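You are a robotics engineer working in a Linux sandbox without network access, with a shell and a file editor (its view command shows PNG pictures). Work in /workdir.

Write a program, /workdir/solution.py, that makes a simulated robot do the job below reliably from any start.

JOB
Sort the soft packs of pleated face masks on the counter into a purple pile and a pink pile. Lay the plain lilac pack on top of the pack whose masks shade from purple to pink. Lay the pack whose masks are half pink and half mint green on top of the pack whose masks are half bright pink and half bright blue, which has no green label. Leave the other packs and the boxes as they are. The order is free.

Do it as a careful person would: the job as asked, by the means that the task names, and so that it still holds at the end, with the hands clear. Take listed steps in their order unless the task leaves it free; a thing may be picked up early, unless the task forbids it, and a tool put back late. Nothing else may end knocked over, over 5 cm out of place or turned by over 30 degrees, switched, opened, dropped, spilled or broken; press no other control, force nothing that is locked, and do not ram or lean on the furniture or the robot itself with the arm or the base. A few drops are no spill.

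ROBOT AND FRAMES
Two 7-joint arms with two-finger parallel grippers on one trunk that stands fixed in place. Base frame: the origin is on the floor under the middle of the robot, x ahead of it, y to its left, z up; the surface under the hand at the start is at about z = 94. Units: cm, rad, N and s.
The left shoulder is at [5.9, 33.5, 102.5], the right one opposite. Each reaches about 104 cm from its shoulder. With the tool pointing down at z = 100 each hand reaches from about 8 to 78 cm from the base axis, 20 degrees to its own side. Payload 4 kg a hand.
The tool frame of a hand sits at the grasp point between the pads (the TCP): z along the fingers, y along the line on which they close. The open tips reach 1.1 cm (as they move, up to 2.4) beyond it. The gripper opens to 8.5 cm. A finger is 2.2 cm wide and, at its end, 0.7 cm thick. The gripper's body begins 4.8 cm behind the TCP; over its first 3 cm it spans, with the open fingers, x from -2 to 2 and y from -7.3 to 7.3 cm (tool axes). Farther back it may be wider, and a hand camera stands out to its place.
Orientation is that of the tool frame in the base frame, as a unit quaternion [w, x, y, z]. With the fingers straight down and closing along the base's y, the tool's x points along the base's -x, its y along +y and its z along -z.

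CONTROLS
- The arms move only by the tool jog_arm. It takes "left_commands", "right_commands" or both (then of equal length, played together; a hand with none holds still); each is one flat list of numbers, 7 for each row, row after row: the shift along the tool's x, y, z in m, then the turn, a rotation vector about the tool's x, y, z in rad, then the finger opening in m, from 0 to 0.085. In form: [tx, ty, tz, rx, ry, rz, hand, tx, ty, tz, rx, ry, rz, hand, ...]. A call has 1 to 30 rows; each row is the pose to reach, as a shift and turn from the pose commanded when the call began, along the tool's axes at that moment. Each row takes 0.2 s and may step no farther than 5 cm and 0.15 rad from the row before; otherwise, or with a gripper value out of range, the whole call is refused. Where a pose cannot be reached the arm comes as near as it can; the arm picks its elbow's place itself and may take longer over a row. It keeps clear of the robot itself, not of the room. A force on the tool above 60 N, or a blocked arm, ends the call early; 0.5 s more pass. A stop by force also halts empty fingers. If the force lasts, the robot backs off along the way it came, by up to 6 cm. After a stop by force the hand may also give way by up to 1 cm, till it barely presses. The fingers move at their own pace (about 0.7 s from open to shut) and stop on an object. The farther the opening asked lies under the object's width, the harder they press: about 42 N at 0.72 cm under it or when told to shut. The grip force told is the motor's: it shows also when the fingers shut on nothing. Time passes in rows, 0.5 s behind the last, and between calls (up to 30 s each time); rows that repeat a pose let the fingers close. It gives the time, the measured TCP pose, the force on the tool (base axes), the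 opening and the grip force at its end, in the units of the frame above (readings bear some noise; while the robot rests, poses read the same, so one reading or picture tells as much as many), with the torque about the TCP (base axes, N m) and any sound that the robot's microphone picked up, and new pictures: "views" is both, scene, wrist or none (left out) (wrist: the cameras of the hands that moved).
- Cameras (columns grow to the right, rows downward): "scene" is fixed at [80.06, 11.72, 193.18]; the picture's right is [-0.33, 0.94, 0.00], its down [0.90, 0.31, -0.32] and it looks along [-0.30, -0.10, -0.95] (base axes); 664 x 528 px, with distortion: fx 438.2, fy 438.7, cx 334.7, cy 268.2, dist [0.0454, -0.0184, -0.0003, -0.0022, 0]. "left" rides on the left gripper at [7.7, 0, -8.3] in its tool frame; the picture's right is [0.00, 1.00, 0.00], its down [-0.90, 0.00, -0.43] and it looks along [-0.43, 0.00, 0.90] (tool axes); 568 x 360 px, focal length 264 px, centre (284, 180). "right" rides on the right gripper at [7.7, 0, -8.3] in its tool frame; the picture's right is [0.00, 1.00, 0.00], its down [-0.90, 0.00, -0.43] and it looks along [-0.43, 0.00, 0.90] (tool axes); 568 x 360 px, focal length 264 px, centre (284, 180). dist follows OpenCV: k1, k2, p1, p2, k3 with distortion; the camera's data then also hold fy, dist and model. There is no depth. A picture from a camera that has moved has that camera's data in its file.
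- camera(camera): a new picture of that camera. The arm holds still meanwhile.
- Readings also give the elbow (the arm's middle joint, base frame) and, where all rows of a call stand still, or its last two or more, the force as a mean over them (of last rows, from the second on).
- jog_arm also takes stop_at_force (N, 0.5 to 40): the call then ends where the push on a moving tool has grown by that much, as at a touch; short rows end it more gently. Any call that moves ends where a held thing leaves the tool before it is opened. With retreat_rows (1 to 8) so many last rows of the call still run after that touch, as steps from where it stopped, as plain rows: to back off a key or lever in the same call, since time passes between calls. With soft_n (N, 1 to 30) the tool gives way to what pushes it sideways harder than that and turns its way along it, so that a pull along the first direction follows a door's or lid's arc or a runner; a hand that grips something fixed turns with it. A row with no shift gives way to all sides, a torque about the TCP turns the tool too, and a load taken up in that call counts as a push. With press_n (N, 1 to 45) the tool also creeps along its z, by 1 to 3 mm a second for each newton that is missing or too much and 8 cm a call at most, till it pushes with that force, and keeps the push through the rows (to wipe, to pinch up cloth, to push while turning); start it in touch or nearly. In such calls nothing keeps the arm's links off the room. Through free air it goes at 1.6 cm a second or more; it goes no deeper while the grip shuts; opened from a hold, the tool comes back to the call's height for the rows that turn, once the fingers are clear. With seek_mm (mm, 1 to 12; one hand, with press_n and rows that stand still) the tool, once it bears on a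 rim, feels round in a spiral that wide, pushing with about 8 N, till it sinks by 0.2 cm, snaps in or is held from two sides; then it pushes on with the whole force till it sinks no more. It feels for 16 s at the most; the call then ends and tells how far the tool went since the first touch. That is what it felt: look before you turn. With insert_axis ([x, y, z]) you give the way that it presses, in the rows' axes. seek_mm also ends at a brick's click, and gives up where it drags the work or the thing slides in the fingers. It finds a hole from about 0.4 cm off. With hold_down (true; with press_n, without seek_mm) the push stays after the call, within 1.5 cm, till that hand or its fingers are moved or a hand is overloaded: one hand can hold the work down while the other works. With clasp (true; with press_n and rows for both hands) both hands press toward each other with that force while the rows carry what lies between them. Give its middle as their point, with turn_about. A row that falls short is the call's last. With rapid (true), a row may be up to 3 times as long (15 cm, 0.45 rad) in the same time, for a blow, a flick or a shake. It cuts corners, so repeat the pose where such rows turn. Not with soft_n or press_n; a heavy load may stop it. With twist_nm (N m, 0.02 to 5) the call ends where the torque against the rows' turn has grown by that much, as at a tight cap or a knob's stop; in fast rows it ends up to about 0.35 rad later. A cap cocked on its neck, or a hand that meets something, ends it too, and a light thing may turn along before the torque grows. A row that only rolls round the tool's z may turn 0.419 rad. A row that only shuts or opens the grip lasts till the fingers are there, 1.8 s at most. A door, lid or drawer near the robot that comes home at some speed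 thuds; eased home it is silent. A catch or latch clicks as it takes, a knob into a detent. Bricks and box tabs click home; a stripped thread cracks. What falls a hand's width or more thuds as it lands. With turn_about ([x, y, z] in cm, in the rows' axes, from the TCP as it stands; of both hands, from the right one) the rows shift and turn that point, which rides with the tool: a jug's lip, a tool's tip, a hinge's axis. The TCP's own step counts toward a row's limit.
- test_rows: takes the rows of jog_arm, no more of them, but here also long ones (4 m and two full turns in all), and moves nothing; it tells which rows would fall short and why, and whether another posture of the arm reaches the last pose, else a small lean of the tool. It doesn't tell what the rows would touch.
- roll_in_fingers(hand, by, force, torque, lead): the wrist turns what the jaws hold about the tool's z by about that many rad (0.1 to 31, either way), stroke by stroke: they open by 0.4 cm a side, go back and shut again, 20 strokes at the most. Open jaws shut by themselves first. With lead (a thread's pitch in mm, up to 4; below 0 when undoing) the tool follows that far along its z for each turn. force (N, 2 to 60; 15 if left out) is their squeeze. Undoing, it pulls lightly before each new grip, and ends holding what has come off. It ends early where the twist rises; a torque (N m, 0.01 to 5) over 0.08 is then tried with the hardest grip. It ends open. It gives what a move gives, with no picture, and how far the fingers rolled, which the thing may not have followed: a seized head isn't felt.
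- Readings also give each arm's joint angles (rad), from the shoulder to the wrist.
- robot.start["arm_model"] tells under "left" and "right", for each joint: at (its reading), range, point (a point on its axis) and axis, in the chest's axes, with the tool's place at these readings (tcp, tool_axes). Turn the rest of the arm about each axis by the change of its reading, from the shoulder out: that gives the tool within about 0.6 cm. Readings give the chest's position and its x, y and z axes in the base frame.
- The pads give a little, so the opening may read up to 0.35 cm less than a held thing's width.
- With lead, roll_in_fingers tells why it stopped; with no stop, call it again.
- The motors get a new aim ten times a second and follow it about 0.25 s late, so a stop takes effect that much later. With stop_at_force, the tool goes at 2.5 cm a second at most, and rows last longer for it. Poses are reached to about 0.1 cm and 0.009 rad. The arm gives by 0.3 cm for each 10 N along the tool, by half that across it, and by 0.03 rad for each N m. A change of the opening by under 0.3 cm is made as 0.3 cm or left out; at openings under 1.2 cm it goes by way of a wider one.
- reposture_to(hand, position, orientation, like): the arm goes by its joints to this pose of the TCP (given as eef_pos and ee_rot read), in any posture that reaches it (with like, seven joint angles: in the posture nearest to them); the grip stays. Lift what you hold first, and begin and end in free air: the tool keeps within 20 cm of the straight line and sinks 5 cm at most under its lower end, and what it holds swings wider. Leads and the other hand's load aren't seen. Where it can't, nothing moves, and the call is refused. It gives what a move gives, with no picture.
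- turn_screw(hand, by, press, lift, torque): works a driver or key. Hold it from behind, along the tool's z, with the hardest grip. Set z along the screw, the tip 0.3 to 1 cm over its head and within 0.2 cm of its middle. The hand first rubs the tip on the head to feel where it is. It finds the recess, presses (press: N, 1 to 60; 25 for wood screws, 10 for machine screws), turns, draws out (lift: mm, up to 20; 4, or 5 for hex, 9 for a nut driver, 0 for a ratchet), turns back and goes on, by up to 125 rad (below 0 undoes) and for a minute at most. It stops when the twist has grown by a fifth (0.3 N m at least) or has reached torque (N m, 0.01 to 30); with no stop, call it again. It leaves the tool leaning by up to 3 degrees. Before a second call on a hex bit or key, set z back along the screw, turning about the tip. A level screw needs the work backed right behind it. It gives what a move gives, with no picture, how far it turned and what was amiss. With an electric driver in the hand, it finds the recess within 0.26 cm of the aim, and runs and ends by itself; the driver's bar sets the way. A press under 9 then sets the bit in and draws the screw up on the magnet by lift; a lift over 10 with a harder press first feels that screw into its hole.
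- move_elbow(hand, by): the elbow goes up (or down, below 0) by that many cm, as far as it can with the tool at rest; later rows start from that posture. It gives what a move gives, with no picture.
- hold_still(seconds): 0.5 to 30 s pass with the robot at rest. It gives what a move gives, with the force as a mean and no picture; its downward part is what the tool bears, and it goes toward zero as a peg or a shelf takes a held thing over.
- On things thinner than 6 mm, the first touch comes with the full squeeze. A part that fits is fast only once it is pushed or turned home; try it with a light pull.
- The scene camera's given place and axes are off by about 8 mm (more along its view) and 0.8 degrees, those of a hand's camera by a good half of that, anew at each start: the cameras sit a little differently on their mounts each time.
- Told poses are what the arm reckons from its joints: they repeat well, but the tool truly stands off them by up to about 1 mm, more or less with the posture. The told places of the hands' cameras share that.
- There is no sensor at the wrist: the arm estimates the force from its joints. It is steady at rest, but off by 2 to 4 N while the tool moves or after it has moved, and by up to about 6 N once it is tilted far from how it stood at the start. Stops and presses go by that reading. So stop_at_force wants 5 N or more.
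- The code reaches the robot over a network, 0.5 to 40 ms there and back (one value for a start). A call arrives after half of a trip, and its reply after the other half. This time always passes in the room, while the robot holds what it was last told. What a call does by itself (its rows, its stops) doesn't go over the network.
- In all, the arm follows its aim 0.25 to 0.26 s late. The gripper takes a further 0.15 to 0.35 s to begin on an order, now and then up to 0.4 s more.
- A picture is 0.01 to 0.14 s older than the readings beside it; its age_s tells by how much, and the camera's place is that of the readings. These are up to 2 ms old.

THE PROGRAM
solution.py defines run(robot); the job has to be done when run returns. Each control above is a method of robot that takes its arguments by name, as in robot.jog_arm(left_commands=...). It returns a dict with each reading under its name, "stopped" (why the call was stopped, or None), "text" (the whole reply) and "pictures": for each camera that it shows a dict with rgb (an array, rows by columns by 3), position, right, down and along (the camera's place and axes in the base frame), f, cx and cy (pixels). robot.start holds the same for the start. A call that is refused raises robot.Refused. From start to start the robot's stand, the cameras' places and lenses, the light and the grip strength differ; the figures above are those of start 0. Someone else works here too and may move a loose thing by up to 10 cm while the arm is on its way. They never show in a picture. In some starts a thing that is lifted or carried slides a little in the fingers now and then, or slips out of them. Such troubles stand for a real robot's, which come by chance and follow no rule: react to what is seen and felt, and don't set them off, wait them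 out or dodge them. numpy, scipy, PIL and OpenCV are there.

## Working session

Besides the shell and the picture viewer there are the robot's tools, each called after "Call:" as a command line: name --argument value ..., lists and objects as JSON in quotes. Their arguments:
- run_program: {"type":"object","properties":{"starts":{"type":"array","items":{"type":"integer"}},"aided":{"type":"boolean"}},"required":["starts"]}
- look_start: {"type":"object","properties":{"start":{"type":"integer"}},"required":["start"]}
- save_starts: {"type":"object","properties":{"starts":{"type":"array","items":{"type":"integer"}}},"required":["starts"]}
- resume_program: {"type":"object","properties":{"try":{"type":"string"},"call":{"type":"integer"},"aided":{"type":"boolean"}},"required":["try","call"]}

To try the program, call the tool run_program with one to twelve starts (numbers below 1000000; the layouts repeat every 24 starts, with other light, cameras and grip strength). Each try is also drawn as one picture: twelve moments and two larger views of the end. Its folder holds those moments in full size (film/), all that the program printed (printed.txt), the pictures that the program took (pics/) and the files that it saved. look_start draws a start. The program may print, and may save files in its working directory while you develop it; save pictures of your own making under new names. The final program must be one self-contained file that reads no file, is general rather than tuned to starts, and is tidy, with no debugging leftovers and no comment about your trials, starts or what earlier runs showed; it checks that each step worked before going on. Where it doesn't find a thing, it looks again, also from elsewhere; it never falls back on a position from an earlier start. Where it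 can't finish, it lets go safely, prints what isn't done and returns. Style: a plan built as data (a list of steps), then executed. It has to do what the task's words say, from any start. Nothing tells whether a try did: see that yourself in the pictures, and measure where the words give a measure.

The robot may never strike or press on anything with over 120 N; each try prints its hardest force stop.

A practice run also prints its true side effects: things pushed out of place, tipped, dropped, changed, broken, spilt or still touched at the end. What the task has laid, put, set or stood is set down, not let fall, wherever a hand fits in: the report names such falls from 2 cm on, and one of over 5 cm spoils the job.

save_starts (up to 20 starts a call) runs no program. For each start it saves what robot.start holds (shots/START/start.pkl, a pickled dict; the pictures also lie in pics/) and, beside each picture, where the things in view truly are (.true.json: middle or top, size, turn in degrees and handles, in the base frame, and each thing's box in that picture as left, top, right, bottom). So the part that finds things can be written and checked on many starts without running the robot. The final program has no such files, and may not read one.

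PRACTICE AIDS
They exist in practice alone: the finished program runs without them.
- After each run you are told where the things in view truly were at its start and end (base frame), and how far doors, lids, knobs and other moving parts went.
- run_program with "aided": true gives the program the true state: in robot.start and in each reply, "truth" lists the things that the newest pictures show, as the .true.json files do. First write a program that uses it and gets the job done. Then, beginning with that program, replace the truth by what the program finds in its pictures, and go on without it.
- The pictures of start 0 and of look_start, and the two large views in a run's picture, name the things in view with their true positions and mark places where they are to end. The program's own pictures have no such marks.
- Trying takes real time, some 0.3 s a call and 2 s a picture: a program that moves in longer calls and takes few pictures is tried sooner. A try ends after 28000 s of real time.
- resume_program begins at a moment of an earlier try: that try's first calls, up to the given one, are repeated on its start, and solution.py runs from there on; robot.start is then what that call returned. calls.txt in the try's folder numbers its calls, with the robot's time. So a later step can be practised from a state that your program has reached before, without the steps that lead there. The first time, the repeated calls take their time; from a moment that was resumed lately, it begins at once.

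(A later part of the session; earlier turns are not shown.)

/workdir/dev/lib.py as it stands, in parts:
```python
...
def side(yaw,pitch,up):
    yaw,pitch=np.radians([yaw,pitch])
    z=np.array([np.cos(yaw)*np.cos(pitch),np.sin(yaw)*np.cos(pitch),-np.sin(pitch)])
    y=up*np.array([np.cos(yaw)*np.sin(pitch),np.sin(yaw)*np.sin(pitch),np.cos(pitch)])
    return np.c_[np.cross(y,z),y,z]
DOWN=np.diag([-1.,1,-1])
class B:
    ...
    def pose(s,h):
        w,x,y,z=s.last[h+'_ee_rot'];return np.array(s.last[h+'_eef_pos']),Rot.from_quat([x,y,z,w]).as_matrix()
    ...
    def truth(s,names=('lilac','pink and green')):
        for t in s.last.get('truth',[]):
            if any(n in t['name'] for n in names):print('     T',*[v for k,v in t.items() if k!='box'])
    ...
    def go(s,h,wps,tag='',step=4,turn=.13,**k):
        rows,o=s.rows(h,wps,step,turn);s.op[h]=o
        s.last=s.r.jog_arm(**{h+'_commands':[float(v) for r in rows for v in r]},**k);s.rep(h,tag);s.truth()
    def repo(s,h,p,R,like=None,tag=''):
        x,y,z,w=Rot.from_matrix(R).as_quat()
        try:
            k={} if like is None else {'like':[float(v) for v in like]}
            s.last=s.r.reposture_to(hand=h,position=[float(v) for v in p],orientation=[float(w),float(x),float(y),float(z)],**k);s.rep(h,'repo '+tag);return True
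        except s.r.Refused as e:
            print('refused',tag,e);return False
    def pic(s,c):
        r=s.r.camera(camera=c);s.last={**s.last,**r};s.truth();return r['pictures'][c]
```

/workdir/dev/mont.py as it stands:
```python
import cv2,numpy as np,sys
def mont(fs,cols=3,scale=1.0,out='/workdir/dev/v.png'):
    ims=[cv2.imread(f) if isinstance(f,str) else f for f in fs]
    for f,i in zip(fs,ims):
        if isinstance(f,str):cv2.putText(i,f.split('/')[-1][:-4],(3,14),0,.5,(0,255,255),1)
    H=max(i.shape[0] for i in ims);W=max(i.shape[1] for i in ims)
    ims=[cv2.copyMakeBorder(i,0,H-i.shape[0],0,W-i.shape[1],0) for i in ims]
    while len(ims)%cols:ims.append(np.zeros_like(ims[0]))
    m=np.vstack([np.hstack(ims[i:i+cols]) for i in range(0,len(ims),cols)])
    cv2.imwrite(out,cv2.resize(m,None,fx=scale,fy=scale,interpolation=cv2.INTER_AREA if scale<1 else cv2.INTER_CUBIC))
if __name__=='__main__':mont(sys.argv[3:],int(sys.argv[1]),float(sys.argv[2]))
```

View /workdir/dev/v.png

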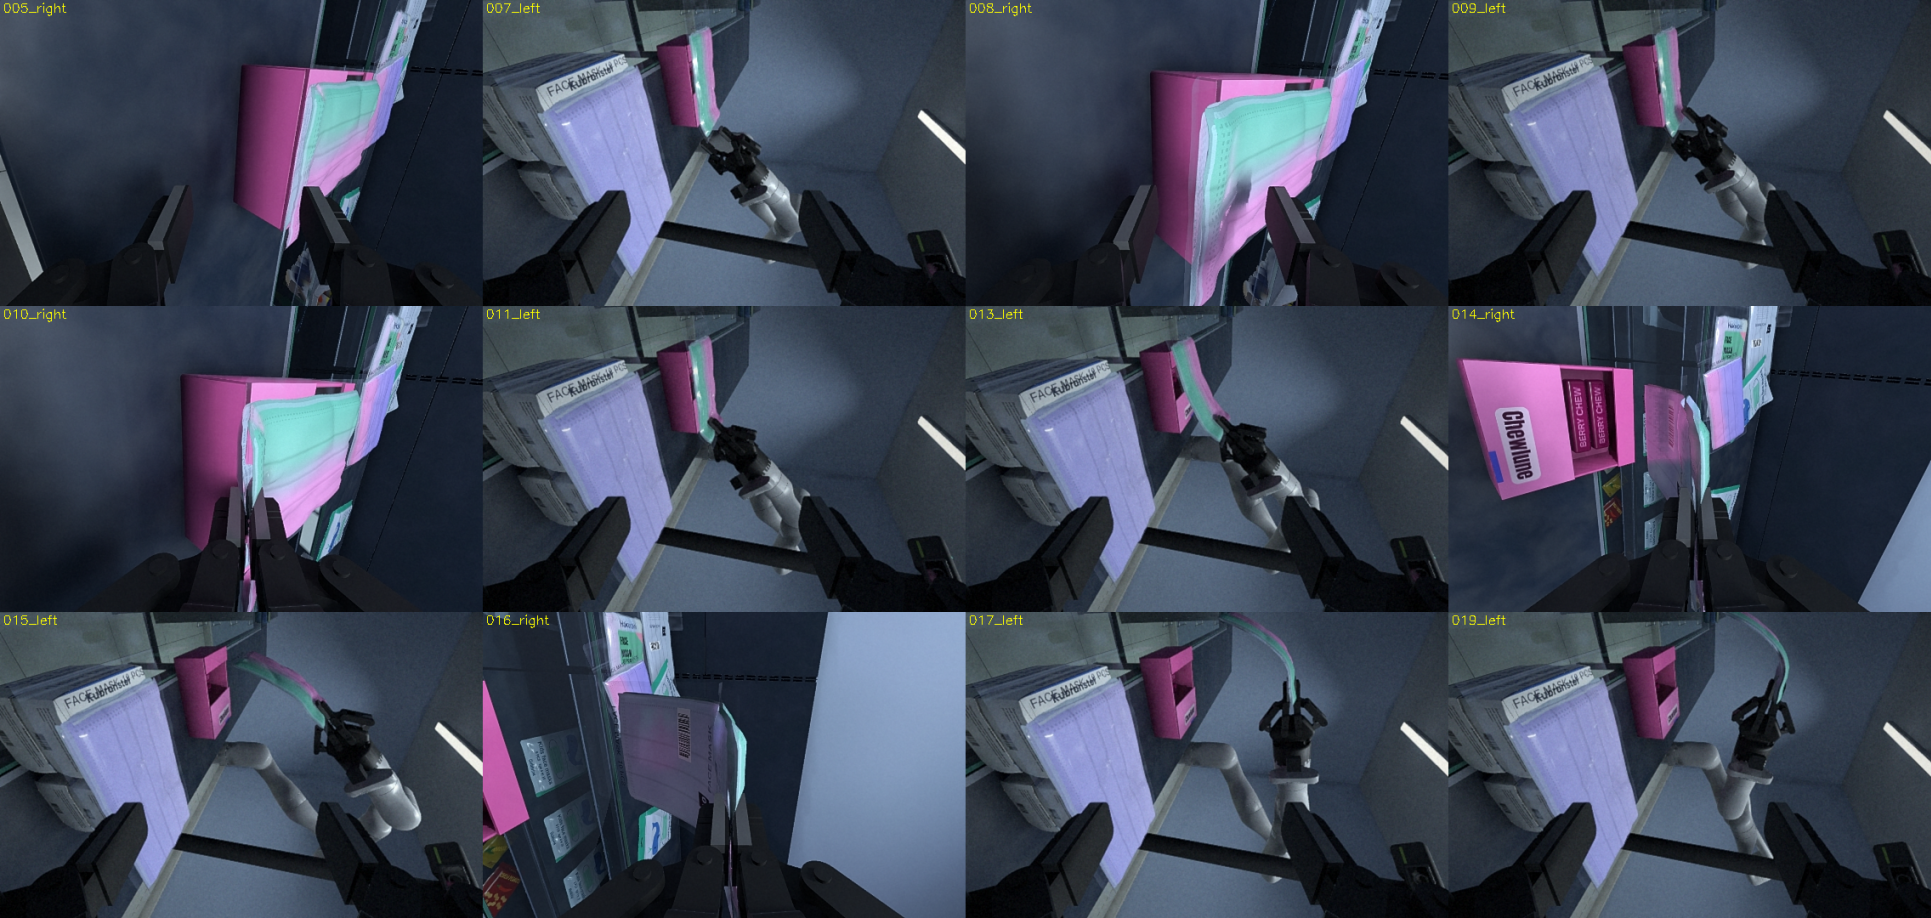

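```bash
cd /workdir; cat > dev/e4.py <<'E'
def T(b,n): 
    return [t for t in b.last['truth'] if t['name'].startswith(n)][0]
def hv(a): return np.array([np.cos(np.radians(a)),np.sin(np.radians(a)),0])
Z=np.array([0,0,1.])
def job(b,h,src,dst,ax,ryaw,up,slope):
    b.pic('scene');s=T(b,src);c=np.array(s['centre']);pitch=45
    zs=101.3 if src=='lilac' else 100.3
    tip=np.array([c[0]-12.5+3.0,c[1],zs]);R=side(ryaw,pitch,up);p=tip-2.4*R[:,2];u=hv(ryaw)
    b.repo(h,p-4*u+12*Z,R);b.pic(h)
    b.go(h,[(p-4*u,R,6.0)],views='both')
    print('AGAIN',T(b,src)['centre'],T(b,dst)['centre'])
    b.go(h,[(p,R,6.0)],step=1)
    b.go(h,[(p,R,0)],tag='closed',views='wrist')
    b.go(h,[(p+[1,0,7],R,0),(p+[5,0,15],R,0),(p+[9,0,22],R,0)],step=1.5,tag='lifted',views='both')
    t=np.array(T(b,dst)['centre']);u=hv(ax);R2=side(ax+ryaw,40,up)
    F=t+12.5*u+Z*(12.5*slope+.6)
    b.go(h,[(F-12*u+24*Z,R2,0)],step=2.5,turn=.07,tag='over',views='both')
    b.go(h,[(F-12*u+19*Z,R2,0)],step=1,tag='touch')
    end=t-9.5*u+Z*(-9.5*slope+.55+1.5)-2.4*R2[:,2]
    b.go(h,[(F-16*u+14*Z,R2,0),(F-19.5*u+9*Z,R2,0)],step=1,tag='half',views='both')
    b.go(h,[(end+.7*u+3*Z,R2,0),(end,R2,0)],step=1,tag='down',views='both')
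    b.go(h,[(end+.7*R2[:,1],R2,2.5)]*4,step=1,tag='open')
    b.go(h,[(end+.7*R2[:,1]-5*u,R2,2.5),(end-7*u+12*Z,R2,2.5)],step=1,tag='out',views='both')
def run(robot):
    b=B(robot);b.truth=lambda:B.truth(b,names)
    names=('pink and green','pink and blue')
    b.go('left',[([38,45,125],DOWN,None)])
    job(b,'right','pink and green','pink and blue',11,5,1,.12)
    b.go('right',[([48,-35,122],side(0,55,1),None)])
    names=('lilac','purple')
    job(b,'left','lilac','purple',-67,12,-1,.0)
    b.go('left',[([48,35,122],side(-30,55,-1),None)],views='both')
E
cat dev/lib.py dev/e4.py > solution.py
```

```text
(no output)
```

Call:
run_program --starts '[0]' --aided true

```text
start 0: the program ran to its end; ended at 65 s after 29 calls; force stops 0; side effects: none; picture: runs/007_start0/film.png
truly, at the start (base frame, cm): lilac mask pack middle [40.0, 22.0, 101.3], turned -90.0 degrees; purple and pink mask pack middle [71.6, -4.8, 96.2], turned 23.0 degrees; pink and green mask pack middle [40.1, -6.0, 100.5], turned -90.0 degrees; pink and blue mask pack middle [78.2, 21.3, 96.0], turned 101.0 degrees; soap box middle [38.5, 22.0, 99.1], turned -90.0 degrees; soap box middle [45.5, 22.0, 99.1], turned -90.0 degrees; soap box middle [38.5, 22.0, 95.7], turned -90.0 degrees; soap box middle [45.5, 22.0, 95.7], turned -90.0 degrees; pink sweets box middle [38.5, -6.0, 96.7], turned 0.0 degrees; berry chew bar middle [38.0, -6.0, 95.2], turned -1.0 degrees; berry chew bar middle [40.5, -6.0, 95.2], turned 0.0 degrees; berry chew bar middle [43.0, -6.0, 95.2], turned 1.0 degrees; kitchen scale tare button middle [45.9, 42.5, 95.9], slid to -0.0 (shut 0.0, open 0.2); kitchen scale middle [54.5, 48.0, 94.9], turned -90.0 degrees; green-label mask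 pack middle [74.4, 32.8, 95.2], turned 95.0 degrees; green-label mask pack middle [72.0, 3.0, 95.5], turned 6.0 degrees
truly, at the end (base frame, cm): lilac mask pack middle [40.0, 22.0, 100.5]; purple and pink mask pack middle [71.5, -4.9, 96.2], turned 23.0 degrees; pink and green mask pack middle [78.9, 18.6, 97.1]; pink and blue mask pack middle [78.1, 21.5, 96.0], turned 101.0 degrees; soap box middle [45.5, 22.0, 99.1], turned -90.0 degrees; kitchen scale tare button middle [45.9, 42.5, 95.9], slid to -0.0 (shut 0.0, open 0.2); soap box middle [45.5, 22.0, 95.7], turned -90.0 degrees; kitchen scale middle [54.5, 48.0, 94.9], turned -90.0 degrees; green-label mask pack middle [74.3, 32.9, 95.2], turned 95.0 degrees; pink sweets box middle [38.5, -6.0, 96.7], turned 0.0 degrees; berry chew bar middle [40.6, -6.0, 95.2], turned 0.0 degrees; berry chew bar middle [38.1, -6.0, 95.2], turned -1.0 degrees; kids mask pack middle [78.7, -37.8, 94.6], turned 76.0 degrees
truly, parts that move: kitchen scale tare button slides from 0 (shut) to 2 (open) mm: -0 at the start, -0 to -0 on the way, -0 at the end
2, 100.7], [28.1, 28.3, 97.7], [28.1, 15.9, 97.6]] 101.9
     T purple and pink mask pack [71.5, -4.9, 96.2] [12.5, 25.0, 1.9] 23.0 10 [94.0, 98.4]
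half t 59.4 left [68.79, 1.54, 105.79] F [-2.4, -1.2, 0.9] op 0.0 g 32.4 q [-2.751, -0.565, -2.812, 1.435, -1.169, 0.833, 3.061] el [26.3, 22.7, 137.9]  
     T lilac mask pack [40.0, 22.0, 100.5] [[52.4, 15.7, 100.9], [52.4, 28.2, 100.7], [28.1, 28.3, 97.7], [28.1, 15.9, 97.6]] 101.9
     T purple and pink mask pack [71.5, -4.9, 96.2] [12.5, 25.0, 1.9] 23.0 10 [94.0, 98.4]
down t 60.7 left [67.8, 3.36, 104.21] F [-2.5, -2.2, -0.1] op 0.0 g 32.9 q [-2.929, -0.536, -3.06, 1.503, -1.052, 0.731, 3.063] el [26.71, 26.69, 138.6]  
     | left hand out of reach, approached as far as the arm can: row 4 (row 4: joint 3, 7 at its end (1 is at the shoulder); short by 1.2 cm and 0.017 rad)
     T lilac mask pack [40.0, 22.0, 100.5] [[52.4, 15.7, 100.9], [52.4, 28.2, 100.7], [28.1, 28.3, 97.7], [28.1, 15.9, 97.6]] 101.9
     T purple and pink mask pack [71.5, -4.9, 96.2] [12.5, 25.0, 1.9] 23.0 10 [94.0, 98.4]
open t 61.7 left [67.7, 3.67, 103.57] F [-2.1, -1.6, 1.1] op 2.49 g 0.0 q [-2.923, -0.541, -3.053, 1.511, -1.052, 0.728, 3.058] el [26.81, 26.62, 138.5]  
     | left hand out of reach, approached as far as the arm can: row 2 (row 2: joint 3, 7 at its end (1 is at the shoulder); short by 1.2 cm and 0.017 rad)
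     T lilac mask pack [40.0, 22.0, 100.5] [[52.4, 15.7, 100.9], [52.4, 28.2, 100.7], [28.1, 28.3, 97.7], [28.1, 15.9, 97.6]] 101.9
     T purple and pink mask pack [71.5, -4.9, 96.2] [12.5, 25.0, 1.9] 23.0 10 [94.0, 98.4]
out t 62.6 left [67.42, 4.36, 103.24] F [-0.8, -1.5, 0.4] op 2.49 g 0.1 q [-2.93, -0.534, -3.046, 1.525, -1.052, 0.731, 3.072] el [26.61, 26.71, 138.59]  
     | left hand out of reach, approached as far as the arm can: row 2 (row 2: joint 3, 7 at its end (1 is at the shoulder); short by 1.1 cm and 0.017 rad)
     T lilac mask pack [40.0, 22.0, 100.5] [[52.4, 15.7, 100.9], [52.4, 28.2, 100.7], [28.1, 28.3, 97.7], [28.1, 15.9, 97.6]] 101.9
     T purple and pink mask pack [71.5, -4.9, 96.2] [12.5, 25.0, 1.9] 23.0 10 [94.0, 98.4]
 t 65.3 left [48.01, 34.95, 122.04] F [-0.4, -0.7, -1.5] op 2.49 g 0.1 q [-2.531, 0.07, -2.166, 1.52, -0.426, 1.281, 2.513] el [3.2, 33.08, 144.51]  
     T lilac mask pack [40.0, 22.0, 100.5] [[52.4, 15.7, 100.9], [52.4, 28.2, 100.7], [28.1, 28.3, 97.7], [28.1, 15.9, 97.6]] 101.9
     T purple and pink mask pack [71.5, -4.9, 96.2] [12.5, 25.0, 1.9] 23.0 10 [94.0, 98.4]
```

```bash
cd /workdir; d=$(ls -d runs/*|tail -1); awk '!(/^     T/ && seen[$0]++)' $d/printed.txt | sed 's/mask pack//; s/ el \[.*\]//'; cp $d/film.png dev/v.png
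```

```text
 t 3.3 left [38.05, 44.91, 124.97] F [-0.4, -1.6, 0.3] op 8.51 g 0.1 q [-1.222, 0.389, -1.515, 1.044, 0.438, 2.033, 3.058]  
     T pink and green  [40.1, -6.0, 100.5] [12.5, 24.8, 1.9] -90.0 0 [99.5, 101.4]
     T pink and blue  [78.2, 21.3, 96.0] [12.5, 25.0, 1.1] 101.0 7 [93.8, 98.1]
repo  t 7.2 right [24.97, -6.49, 114.03] F [0.0, 2.7, 1.2] op 8.51 g 0.0 q [-0.504, -0.99, -0.777, 1.95, -0.534, 1.154, 1.391]  
 t 8.6 right [24.83, -6.47, 102.01] F [-0.1, 1.1, 1.0] op 6.04 g 0.1 q [-0.51, -1.11, -0.979, 2.239, -0.74, 0.906, 1.415]  
AGAIN [40.1, -6.0, 100.5] [78.2, 21.3, 96.0]
 t 10.1 right [28.95, -6.09, 101.9] F [-0.1, 1.5, 1.4] op 6.04 g 0.1 q [-0.618, -1.016, -1.052, 2.239, -0.794, 0.792, 1.515]  
closed t 11.4 right [28.87, -6.13, 102.1] F [-0.4, 0.6, 2.4] op 0.15 g 36.4 q [-0.618, -1.028, -1.049, 2.231, -0.784, 0.806, 1.499]  
     T pink and green  [40.1, -6.0, 99.9] [[52.5, -12.1, 98.3], [52.3, 0.4, 98.4], [28.1, -0.1, 102.3], [28.3, -12.2, 102.2]] 102.6
lifted t 15.3 right [38.09, -6.17, 123.86] F [0.0, 1.4, -0.3] op 0.11 g 36.2 q [-0.843, -0.688, -0.902, 1.607, -0.511, 1.164, 1.501]  
     T pink and green  [43.0, -11.3, 114.8] [[44.4, -4.9, 114.2], [39.2, -0.2, 122.0], [44.0, -22.4, 106.8], [44.3, -22.4, 106.8]] 126.7
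over t 19.8 right [71.95, 16.89, 122.26] F [-0.3, 2.1, 2.2] op 0.11 g 35.8 q [-2.347, -0.974, -1.861, 0.052, -0.88, 1.367, 1.161]  
     | right hand out of reach, approached as far as the arm can: row 17 (row 17: joint 4 at its end (1 is at the shoulder); short by 0.7 cm and 0.0 rad)
     T pink and green  [77.2, 13.9, 112.9] [[79.0, 19.3, 109.9], [71.9, 23.1, 121.4], [71.0, 12.0, 124.4], [79.8, 4.2, 103.4]] 124.7
touch t 20.8 right [72.47, 17.24, 121.67] F [-0.1, 1.3, 3.1] op 0.11 g 35.5 q [-2.365, -0.988, -1.866, 0.019, -0.883, 1.361, 1.143]  
     | right hand out of reach, approached as far as the arm can: row 2 (row 2: joint 4 at its end (1 is at the shoulder); short by 1.0 cm and 0.0 rad)
     T pink and green  [77.4, 14.8, 112.1] [[79.5, 20.4, 109.5], [72.7, 23.5, 121.3], [71.7, 12.2, 123.7], [79.0, 5.9, 101.9]] 124.0
half t 24.9 right [71.3, 19.98, 107.05] F [1.2, 1.4, 1.3] op 0.15 g 36.2 q [-1.988, -1.061, -1.866, 0.803, -0.902, 0.857, 1.436]  
     T pink and green  [81.1, 18.9, 102.2] [[90.4, 24.0, 99.1], [71.8, 26.0, 107.5], [69.6, 14.6, 107.0], [88.7, 12.0, 97.9]] 107.8
down t 27.7 right [67.15, 18.99, 98.49] F [-0.2, 1.2, 1.9] op 0.11 g 36.2 q [-1.836, -1.079, -1.934, 1.147, -0.977, 0.609, 1.574]  
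     T pink and green  [78.3, 18.5, 97.5] [[90.5, 24.2, 98.3], [66.9, 25.2, 98.4], [66.1, 13.6, 99.1], [90.0, 11.7, 97.6]] 99.4
     T pink and blue  [78.2, 21.4, 96.0] [12.5, 25.0, 1.1] 101.0 8 [93.8, 98.2]
open t 29.0 right [67.49, 19.1, 98.99] F [1.2, 1.2, 0.3] op 2.49 g 0.1 q [-1.847, -1.079, -1.929, 1.124, -0.97, 0.627, 1.566]  
     T pink and green  [79.0, 18.6, 97.4] [[91.3, 24.2, 97.4], [67.0, 25.4, 97.7], [66.3, 13.2, 98.4], [90.7, 11.7, 97.1]] 99.0
     T pink and blue  [78.2, 21.4, 96.0] [12.5, 25.0, 1.1] 101.0 7 [93.8, 98.1]
out t 33.1 right [60.24, 17.65, 110.44] F [0.9, 2.2, 0.4] op 2.49 g 0.0 q [-1.663, -0.909, -1.766, 1.182, -0.831, 0.785, 1.492]  
     T pink and green  [79.0, 18.6, 97.2] [[91.6, 24.2, 97.7], [66.7, 25.4, 96.8], [66.1, 13.1, 97.8], [91.1, 11.8, 97.1]] 98.4
 t 36.4 right [48.0, -35.0, 121.84] F [0.6, 2.3, -0.3] op 2.49 g 0.2 q [-1.21, -0.248, -0.78, 1.616, -0.447, 1.15, 2.037]  
     T pink and green  [79.0, 18.6, 97.2] [[91.6, 24.3, 97.7], [66.7, 25.4, 96.8], [66.1, 13.1, 97.8], [91.1, 11.8, 97.1]] 98.4
     T lilac  [40.0, 22.0, 100.5] [[52.4, 15.7, 100.9], [52.4, 28.2, 100.7], [28.1, 28.2, 97.7], [28.1, 15.8, 97.6]] 101.9
     T purple and pink  [71.5, -4.8, 96.2] [12.5, 25.0, 1.9] 23.0 10 [94.0, 98.4]
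repo  t 42.0 left [24.96, 20.85, 114.95] F [-0.6, -0.9, -0.5] op 8.51 g 0.1 q [-0.691, -1.091, -0.421, 2.07, -0.473, 1.297, 1.623]  
     T purple and pink  [71.5, -4.9, 96.2] [12.5, 25.0, 1.9] 23.0 10 [94.0, 98.4]
 t 43.2 left [24.92, 20.78, 103.11] F [-1.9, -0.4, -0.1] op 6.04 g 0.1 q [-0.681, -1.248, -0.571, 2.395, -0.627, 1.1, 1.648]  
AGAIN [40.0, 22.0, 100.5] [71.5, -4.9, 96.2]
 t 44.7 left [28.84, 21.67, 102.89] F [-1.7, -0.7, -0.5] op 6.04 g 0.0 q [-0.768, -1.126, -0.646, 2.416, -0.705, 0.955, 1.74]  
     T lilac  [40.0, 22.0, 100.5] [[52.4, 15.7, 100.9], [52.4, 28.2, 100.7], [28.1, 28.3, 97.7], [28.1, 15.8, 97.6]] 101.9
closed t 45.9 left [28.79, 21.66, 103.05] F [-1.6, -1.4, -1.1] op 0.0 g 32.6 q [-0.764, -1.126, -0.642, 2.412, -0.7, 0.956, 1.738]  
     T lilac  [40.0, 22.0, 100.5] [[52.4, 15.7, 100.9], [52.4, 28.2, 100.7], [28.1, 28.3, 97.7], [28.1, 15.9, 97.6]] 101.9
lifted t 49.8 left [37.81, 21.63, 124.99] F [-1.2, -0.6, -0.2] op 0.0 g 32.3 q [-0.97, -0.747, -0.604, 1.717, -0.508, 1.251, 1.649]  
over t 54.1 left [71.75, -5.4, 120.86] F [-1.4, -2.5, -0.5] op 0.0 g 32.6 q [-2.501, -0.712, -2.243, 0.815, -1.258, 1.271, 2.545]  
touch t 55.9 left [71.62, -5.39, 115.85] F [-1.0, -1.2, 0.9] op 0.0 g 32.6 q [-2.449, -0.719, -2.243, 0.986, -1.297, 1.182, 2.681]  
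half t 59.4 left [68.79, 1.54, 105.79] F [-2.4, -1.2, 0.9] op 0.0 g 32.4 q [-2.751, -0.565, -2.812, 1.435, -1.169, 0.833, 3.061]  
down t 60.7 left [67.8, 3.36, 104.21] F [-2.5, -2.2, -0.1] op 0.0 g 32.9 q [-2.929, -0.536, -3.06, 1.503, -1.052, 0.731, 3.063]  
     | left hand out of reach, approached as far as the arm can: row 4 (row 4: joint 3, 7 at its end (1 is at the shoulder); short by 1.2 cm and 0.017 rad)
open t 61.7 left [67.7, 3.67, 103.57] F [-2.1, -1.6, 1.1] op 2.49 g 0.0 q [-2.923, -0.541, -3.053, 1.511, -1.052, 0.728, 3.058]  
     | left hand out of reach, approached as far as the arm can: row 2 (row 2: joint 3, 7 at its end (1 is at the shoulder); short by 1.2 cm and 0.017 rad)
out t 62.6 left [67.42, 4.36, 103.24] F [-0.8, -1.5, 0.4] op 2.49 g 0.1 q [-2.93, -0.534, -3.046, 1.525, -1.052, 0.731, 3.072]  
     | left hand out of reach, approached as far as the arm can: row 2 (row 2: joint 3, 7 at its end (1 is at the shoulder); short by 1.1 cm and 0.017 rad)
 t 65.3 left [48.01, 34.95, 122.04] F [-0.4, -0.7, -1.5] op 2.49 g 0.1 q [-2.531, 0.07, -2.166, 1.52, -0.426, 1.281, 2.513]  
```

View /workdir/dev/v.png

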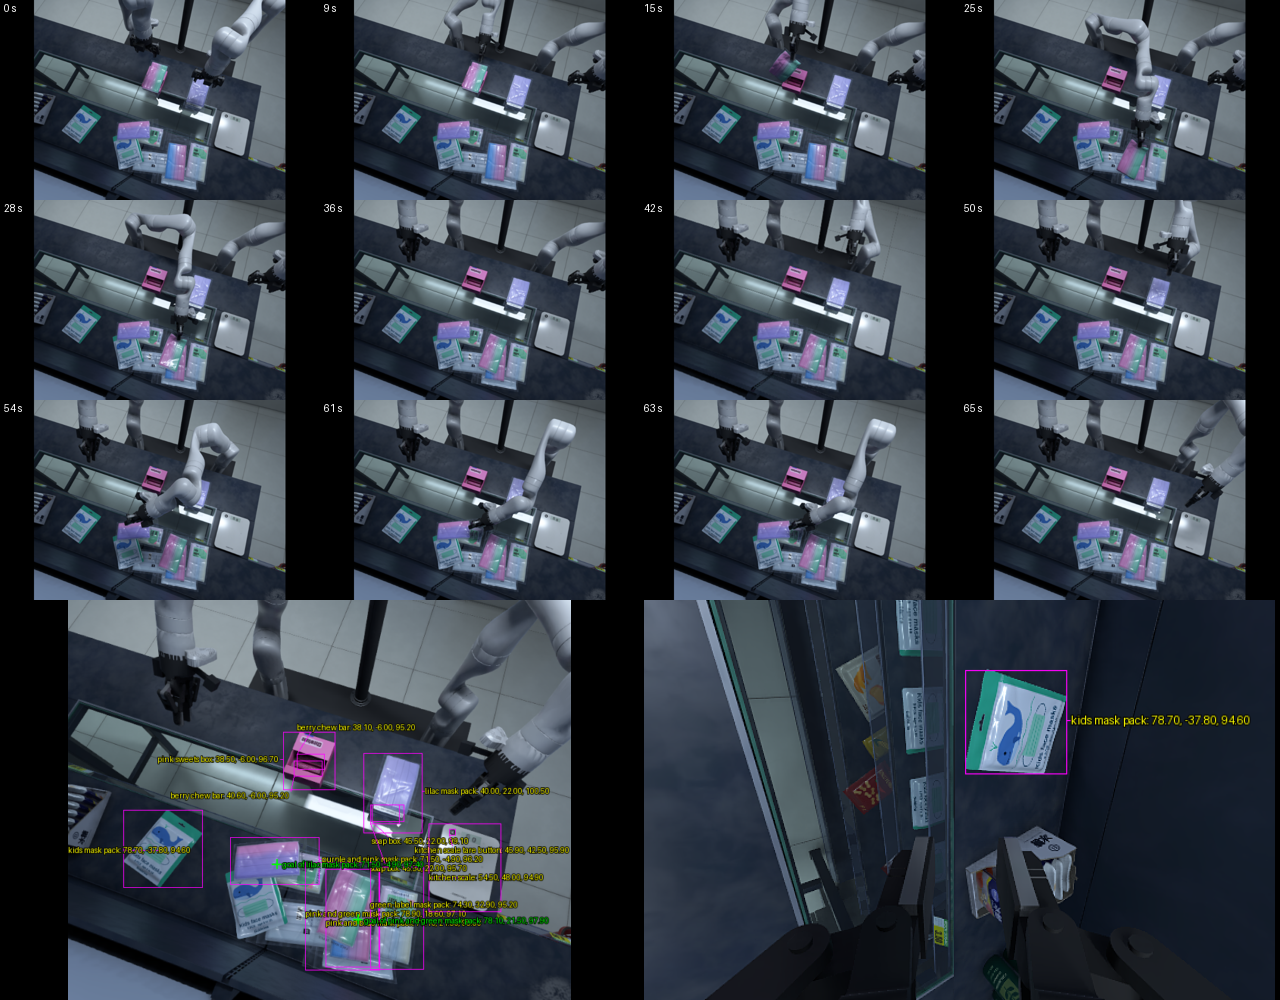

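```bash
cd /workdir; d=$(ls -d runs/*|tail -1); ls $d/pics | grep png | tr '\n' ' '; cat $d/calls.txt | cut -c1-150| head -12; python3 dev/mont.py 3 .9 $d/pics/{010_right,011_right,012_right,011_scene,012_scene,015_scene}.png
```

```text
000_left.png 000_right.png 000_scene.png 002_scene.png 004_right.png 005_right.png 005_scene.png 007_right.png 008_right.png 008_scene.png 009_right.png 009_scene.png 011_right.png 011_scene.png 012_right.png 012_scene.png 014_right.png 014_scene.png 016_scene.png 019_left.png 020_left.png 020_scene.png 022_left.png 023_left.png 023_scene.png 024_left.png 024_scene.png 026_left.png 026_scene.png 027_left.png 027_scene.png 029_left.png 029_scene.png 030_left.png 030_scene.png 1 3.3 s jog_arm
2 3.3 s camera
3 7.2 s reposture_to
4 7.2 s camera
5 8.6 s jog_arm
6 10.1 s jog_arm
7 11.4 s jog_arm
8 15.3 s jog_arm
9 19.8 s jog_arm
10 20.8 s jog_arm
11 24.9 s jog_arm
12 27.7 s jog_arm[ WARN:0@0.007] global loadsave.cpp:275 findDecoder imread_('runs/007_start0/pics/010_right.png'): can't open/read file: check file path/integrity
[ WARN:0@0.040] global loadsave.cpp:275 findDecoder imread_('runs/007_start0/pics/015_scene.png'): can't open/read file: check file path/integrity
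Traceback (most recent call last):
  File "/workdir/dev/mont.py", line 11, in <module>
    if __name__=='__main__':mont(sys.argv[3:],int(sys.argv[1]),float(sys.argv[2]))
                            ~~~~^^^^^^^^^^^^^^^^^^^^^^^^^^^^^^^^^^^^^^^^^^^^^^^^^^
  File "/workdir/dev/mont.py", line 6, in mont
    H=max(i.shape[0] for i in ims);W=max(i.shape[1] for i in ims)
  File "/workdir/dev/mont.py", line 6, in <genexpr>
    H=max(i.shape[0] for i in ims);W=max(i.shape[1] for i in ims)
          ^^^^^^^
AttributeError: 'NoneType' object has no attribute 'shape'
```

```bash
cd /workdir; d=$(ls -d runs/*|tail -1); python3 dev/mont.py 4 .8 $d/pics/{004_right,007_right,008_right,009_right,012_right,014_right,019_left,020_left}.png
```

```text
(no output)
```

View /workdir/dev/v.png

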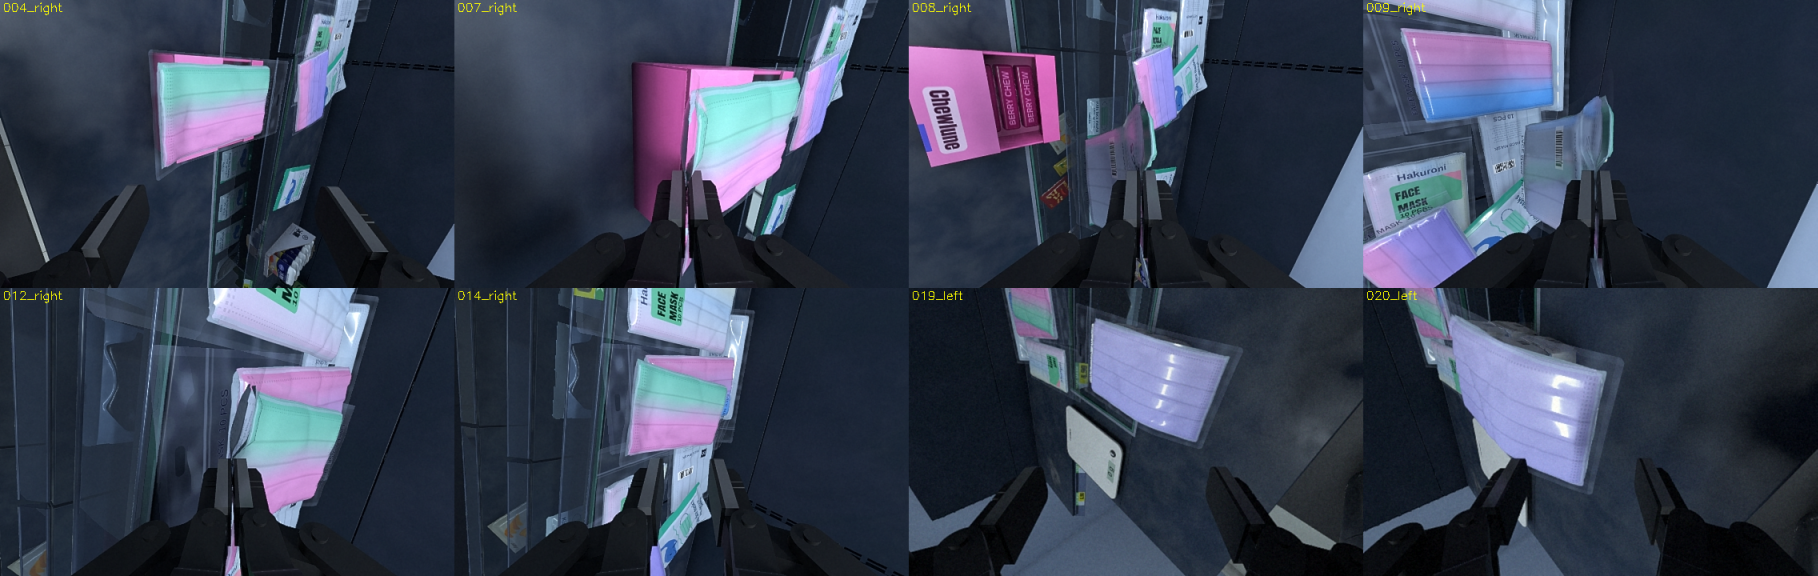

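```bash
cd /workdir; cat > dev/e5.py <<'E'
def T(b,n): 
    return [t for t in b.last['truth'] if t['name'].startswith(n)][0]
def hv(a): return np.array([np.cos(np.radians(a)),np.sin(np.radians(a)),0])
Z=np.array([0,0,1.])
def job(b,h,src,dst,ax,ryaw,up,slope):
    def rep(h_,tag=''):
        L=b.last;p,R=b.pose(h);u=R[:,2]*[1,1,0];u/=np.linalg.norm(u)+1e-9;M=np.array([u,np.cross(Z,u),Z]);s=T(b,src)
        extra=[l for l in L['text'].split('\n') if not l.startswith(('time','left_','right_','chest')) and 'joints allow' not in l]
        print(tag.ljust(7),L['time'],p,'op',L[h+'_opening'],'g',L[h+'_grasp_force'],'rel',M@(np.array(s['centre'])-p),'lilacz',T(b,'lilac')['centre'][2],'q',np.round(L[h+'_joint angles'],1),extra or '')
    b.rep=rep
    s=T(b,src);c=np.array(s['centre']);pitch=42 if h=='right' else 45
    zs=101.0 if src=='lilac' else 100.2
    R=side(ryaw,pitch,up);u=hv(ryaw)
    p=np.array([c[0]-12.5+3.8,c[1],zs])-2.4*R[:,2]
    b.repo(h,p-5*u+12*Z,R)
    c2=np.array(T(b,src)['centre'])
    if np.linalg.norm(c2-c)>.3:print('MOVED',c,c2)
    p=np.array([c2[0]-12.5+3.8,c2[1],zs])-2.4*R[:,2]
    b.go(h,[(p-5*u,R,6.0)],tag='pre')
    b.go(h,[(p,R,6.0)],step=1,tag='in')
    b.go(h,[(p,R,0)],tag='closed')
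    for d,pt in(([0,0,3],pitch),([1,0,7],pitch),([4,0,11],pitch-5),([8,0,15],pitch-10),([12,0,19],pitch-18),([17,0,22],15)):
        b.go(h,[(p+d,side(ryaw,pt,up),0)],step=1.5,tag='lift')
    t=np.array(T(b,dst)['centre']);u=hv(ax);R1=side(ax+ryaw,15,up);R2=side(ax+ryaw,35,up)
    F=t+12.5*u+Z*(12.5*slope+.6)
    b.go(h,[(F-13*u+21*Z,R1,0)],step=2.5,turn=.07,tag='over')
    b.go(h,[(F-13*u+17*Z,R1,0)],step=1,tag='touch')
    end=t-8.2*u+Z*(-8.2*slope+.55+1.5)-2.4*R2[:,2]
    b.go(h,[(F-16*u+13*Z,R1,0),(F-19.5*u+9*Z,side(ax+ryaw,25,up),0)],step=1,tag='half')
    b.go(h,[(end+.7*u+3*Z,R2,0),(end,R2,0)],step=1,tag='down')
    b.go(h,[(end+.7*R2[:,1],R2,2.5)]*4,step=1,tag='open')
    b.go(h,[(end+.7*R2[:,1]-5*u,R2,2.5),(end-7*u+12*Z,R2,2.5)],step=1,tag='out')
    print(T(b,src),T(b,dst))
def run(robot):
    b=B(robot);b.truth=lambda:0
    job(b,'left','lilac','purple',-67,12,1,.0)
    b.go('left',[([48,42,122],side(-20,55,1),None)])
    job(b,'right','pink and green','pink and blue',11,5,1,.12)
    b.go('right',[([48,-35,122],side(0,55,1),None)])
E
cat dev/lib.py dev/e5.py > solution.py
```

```text
(no output)
```

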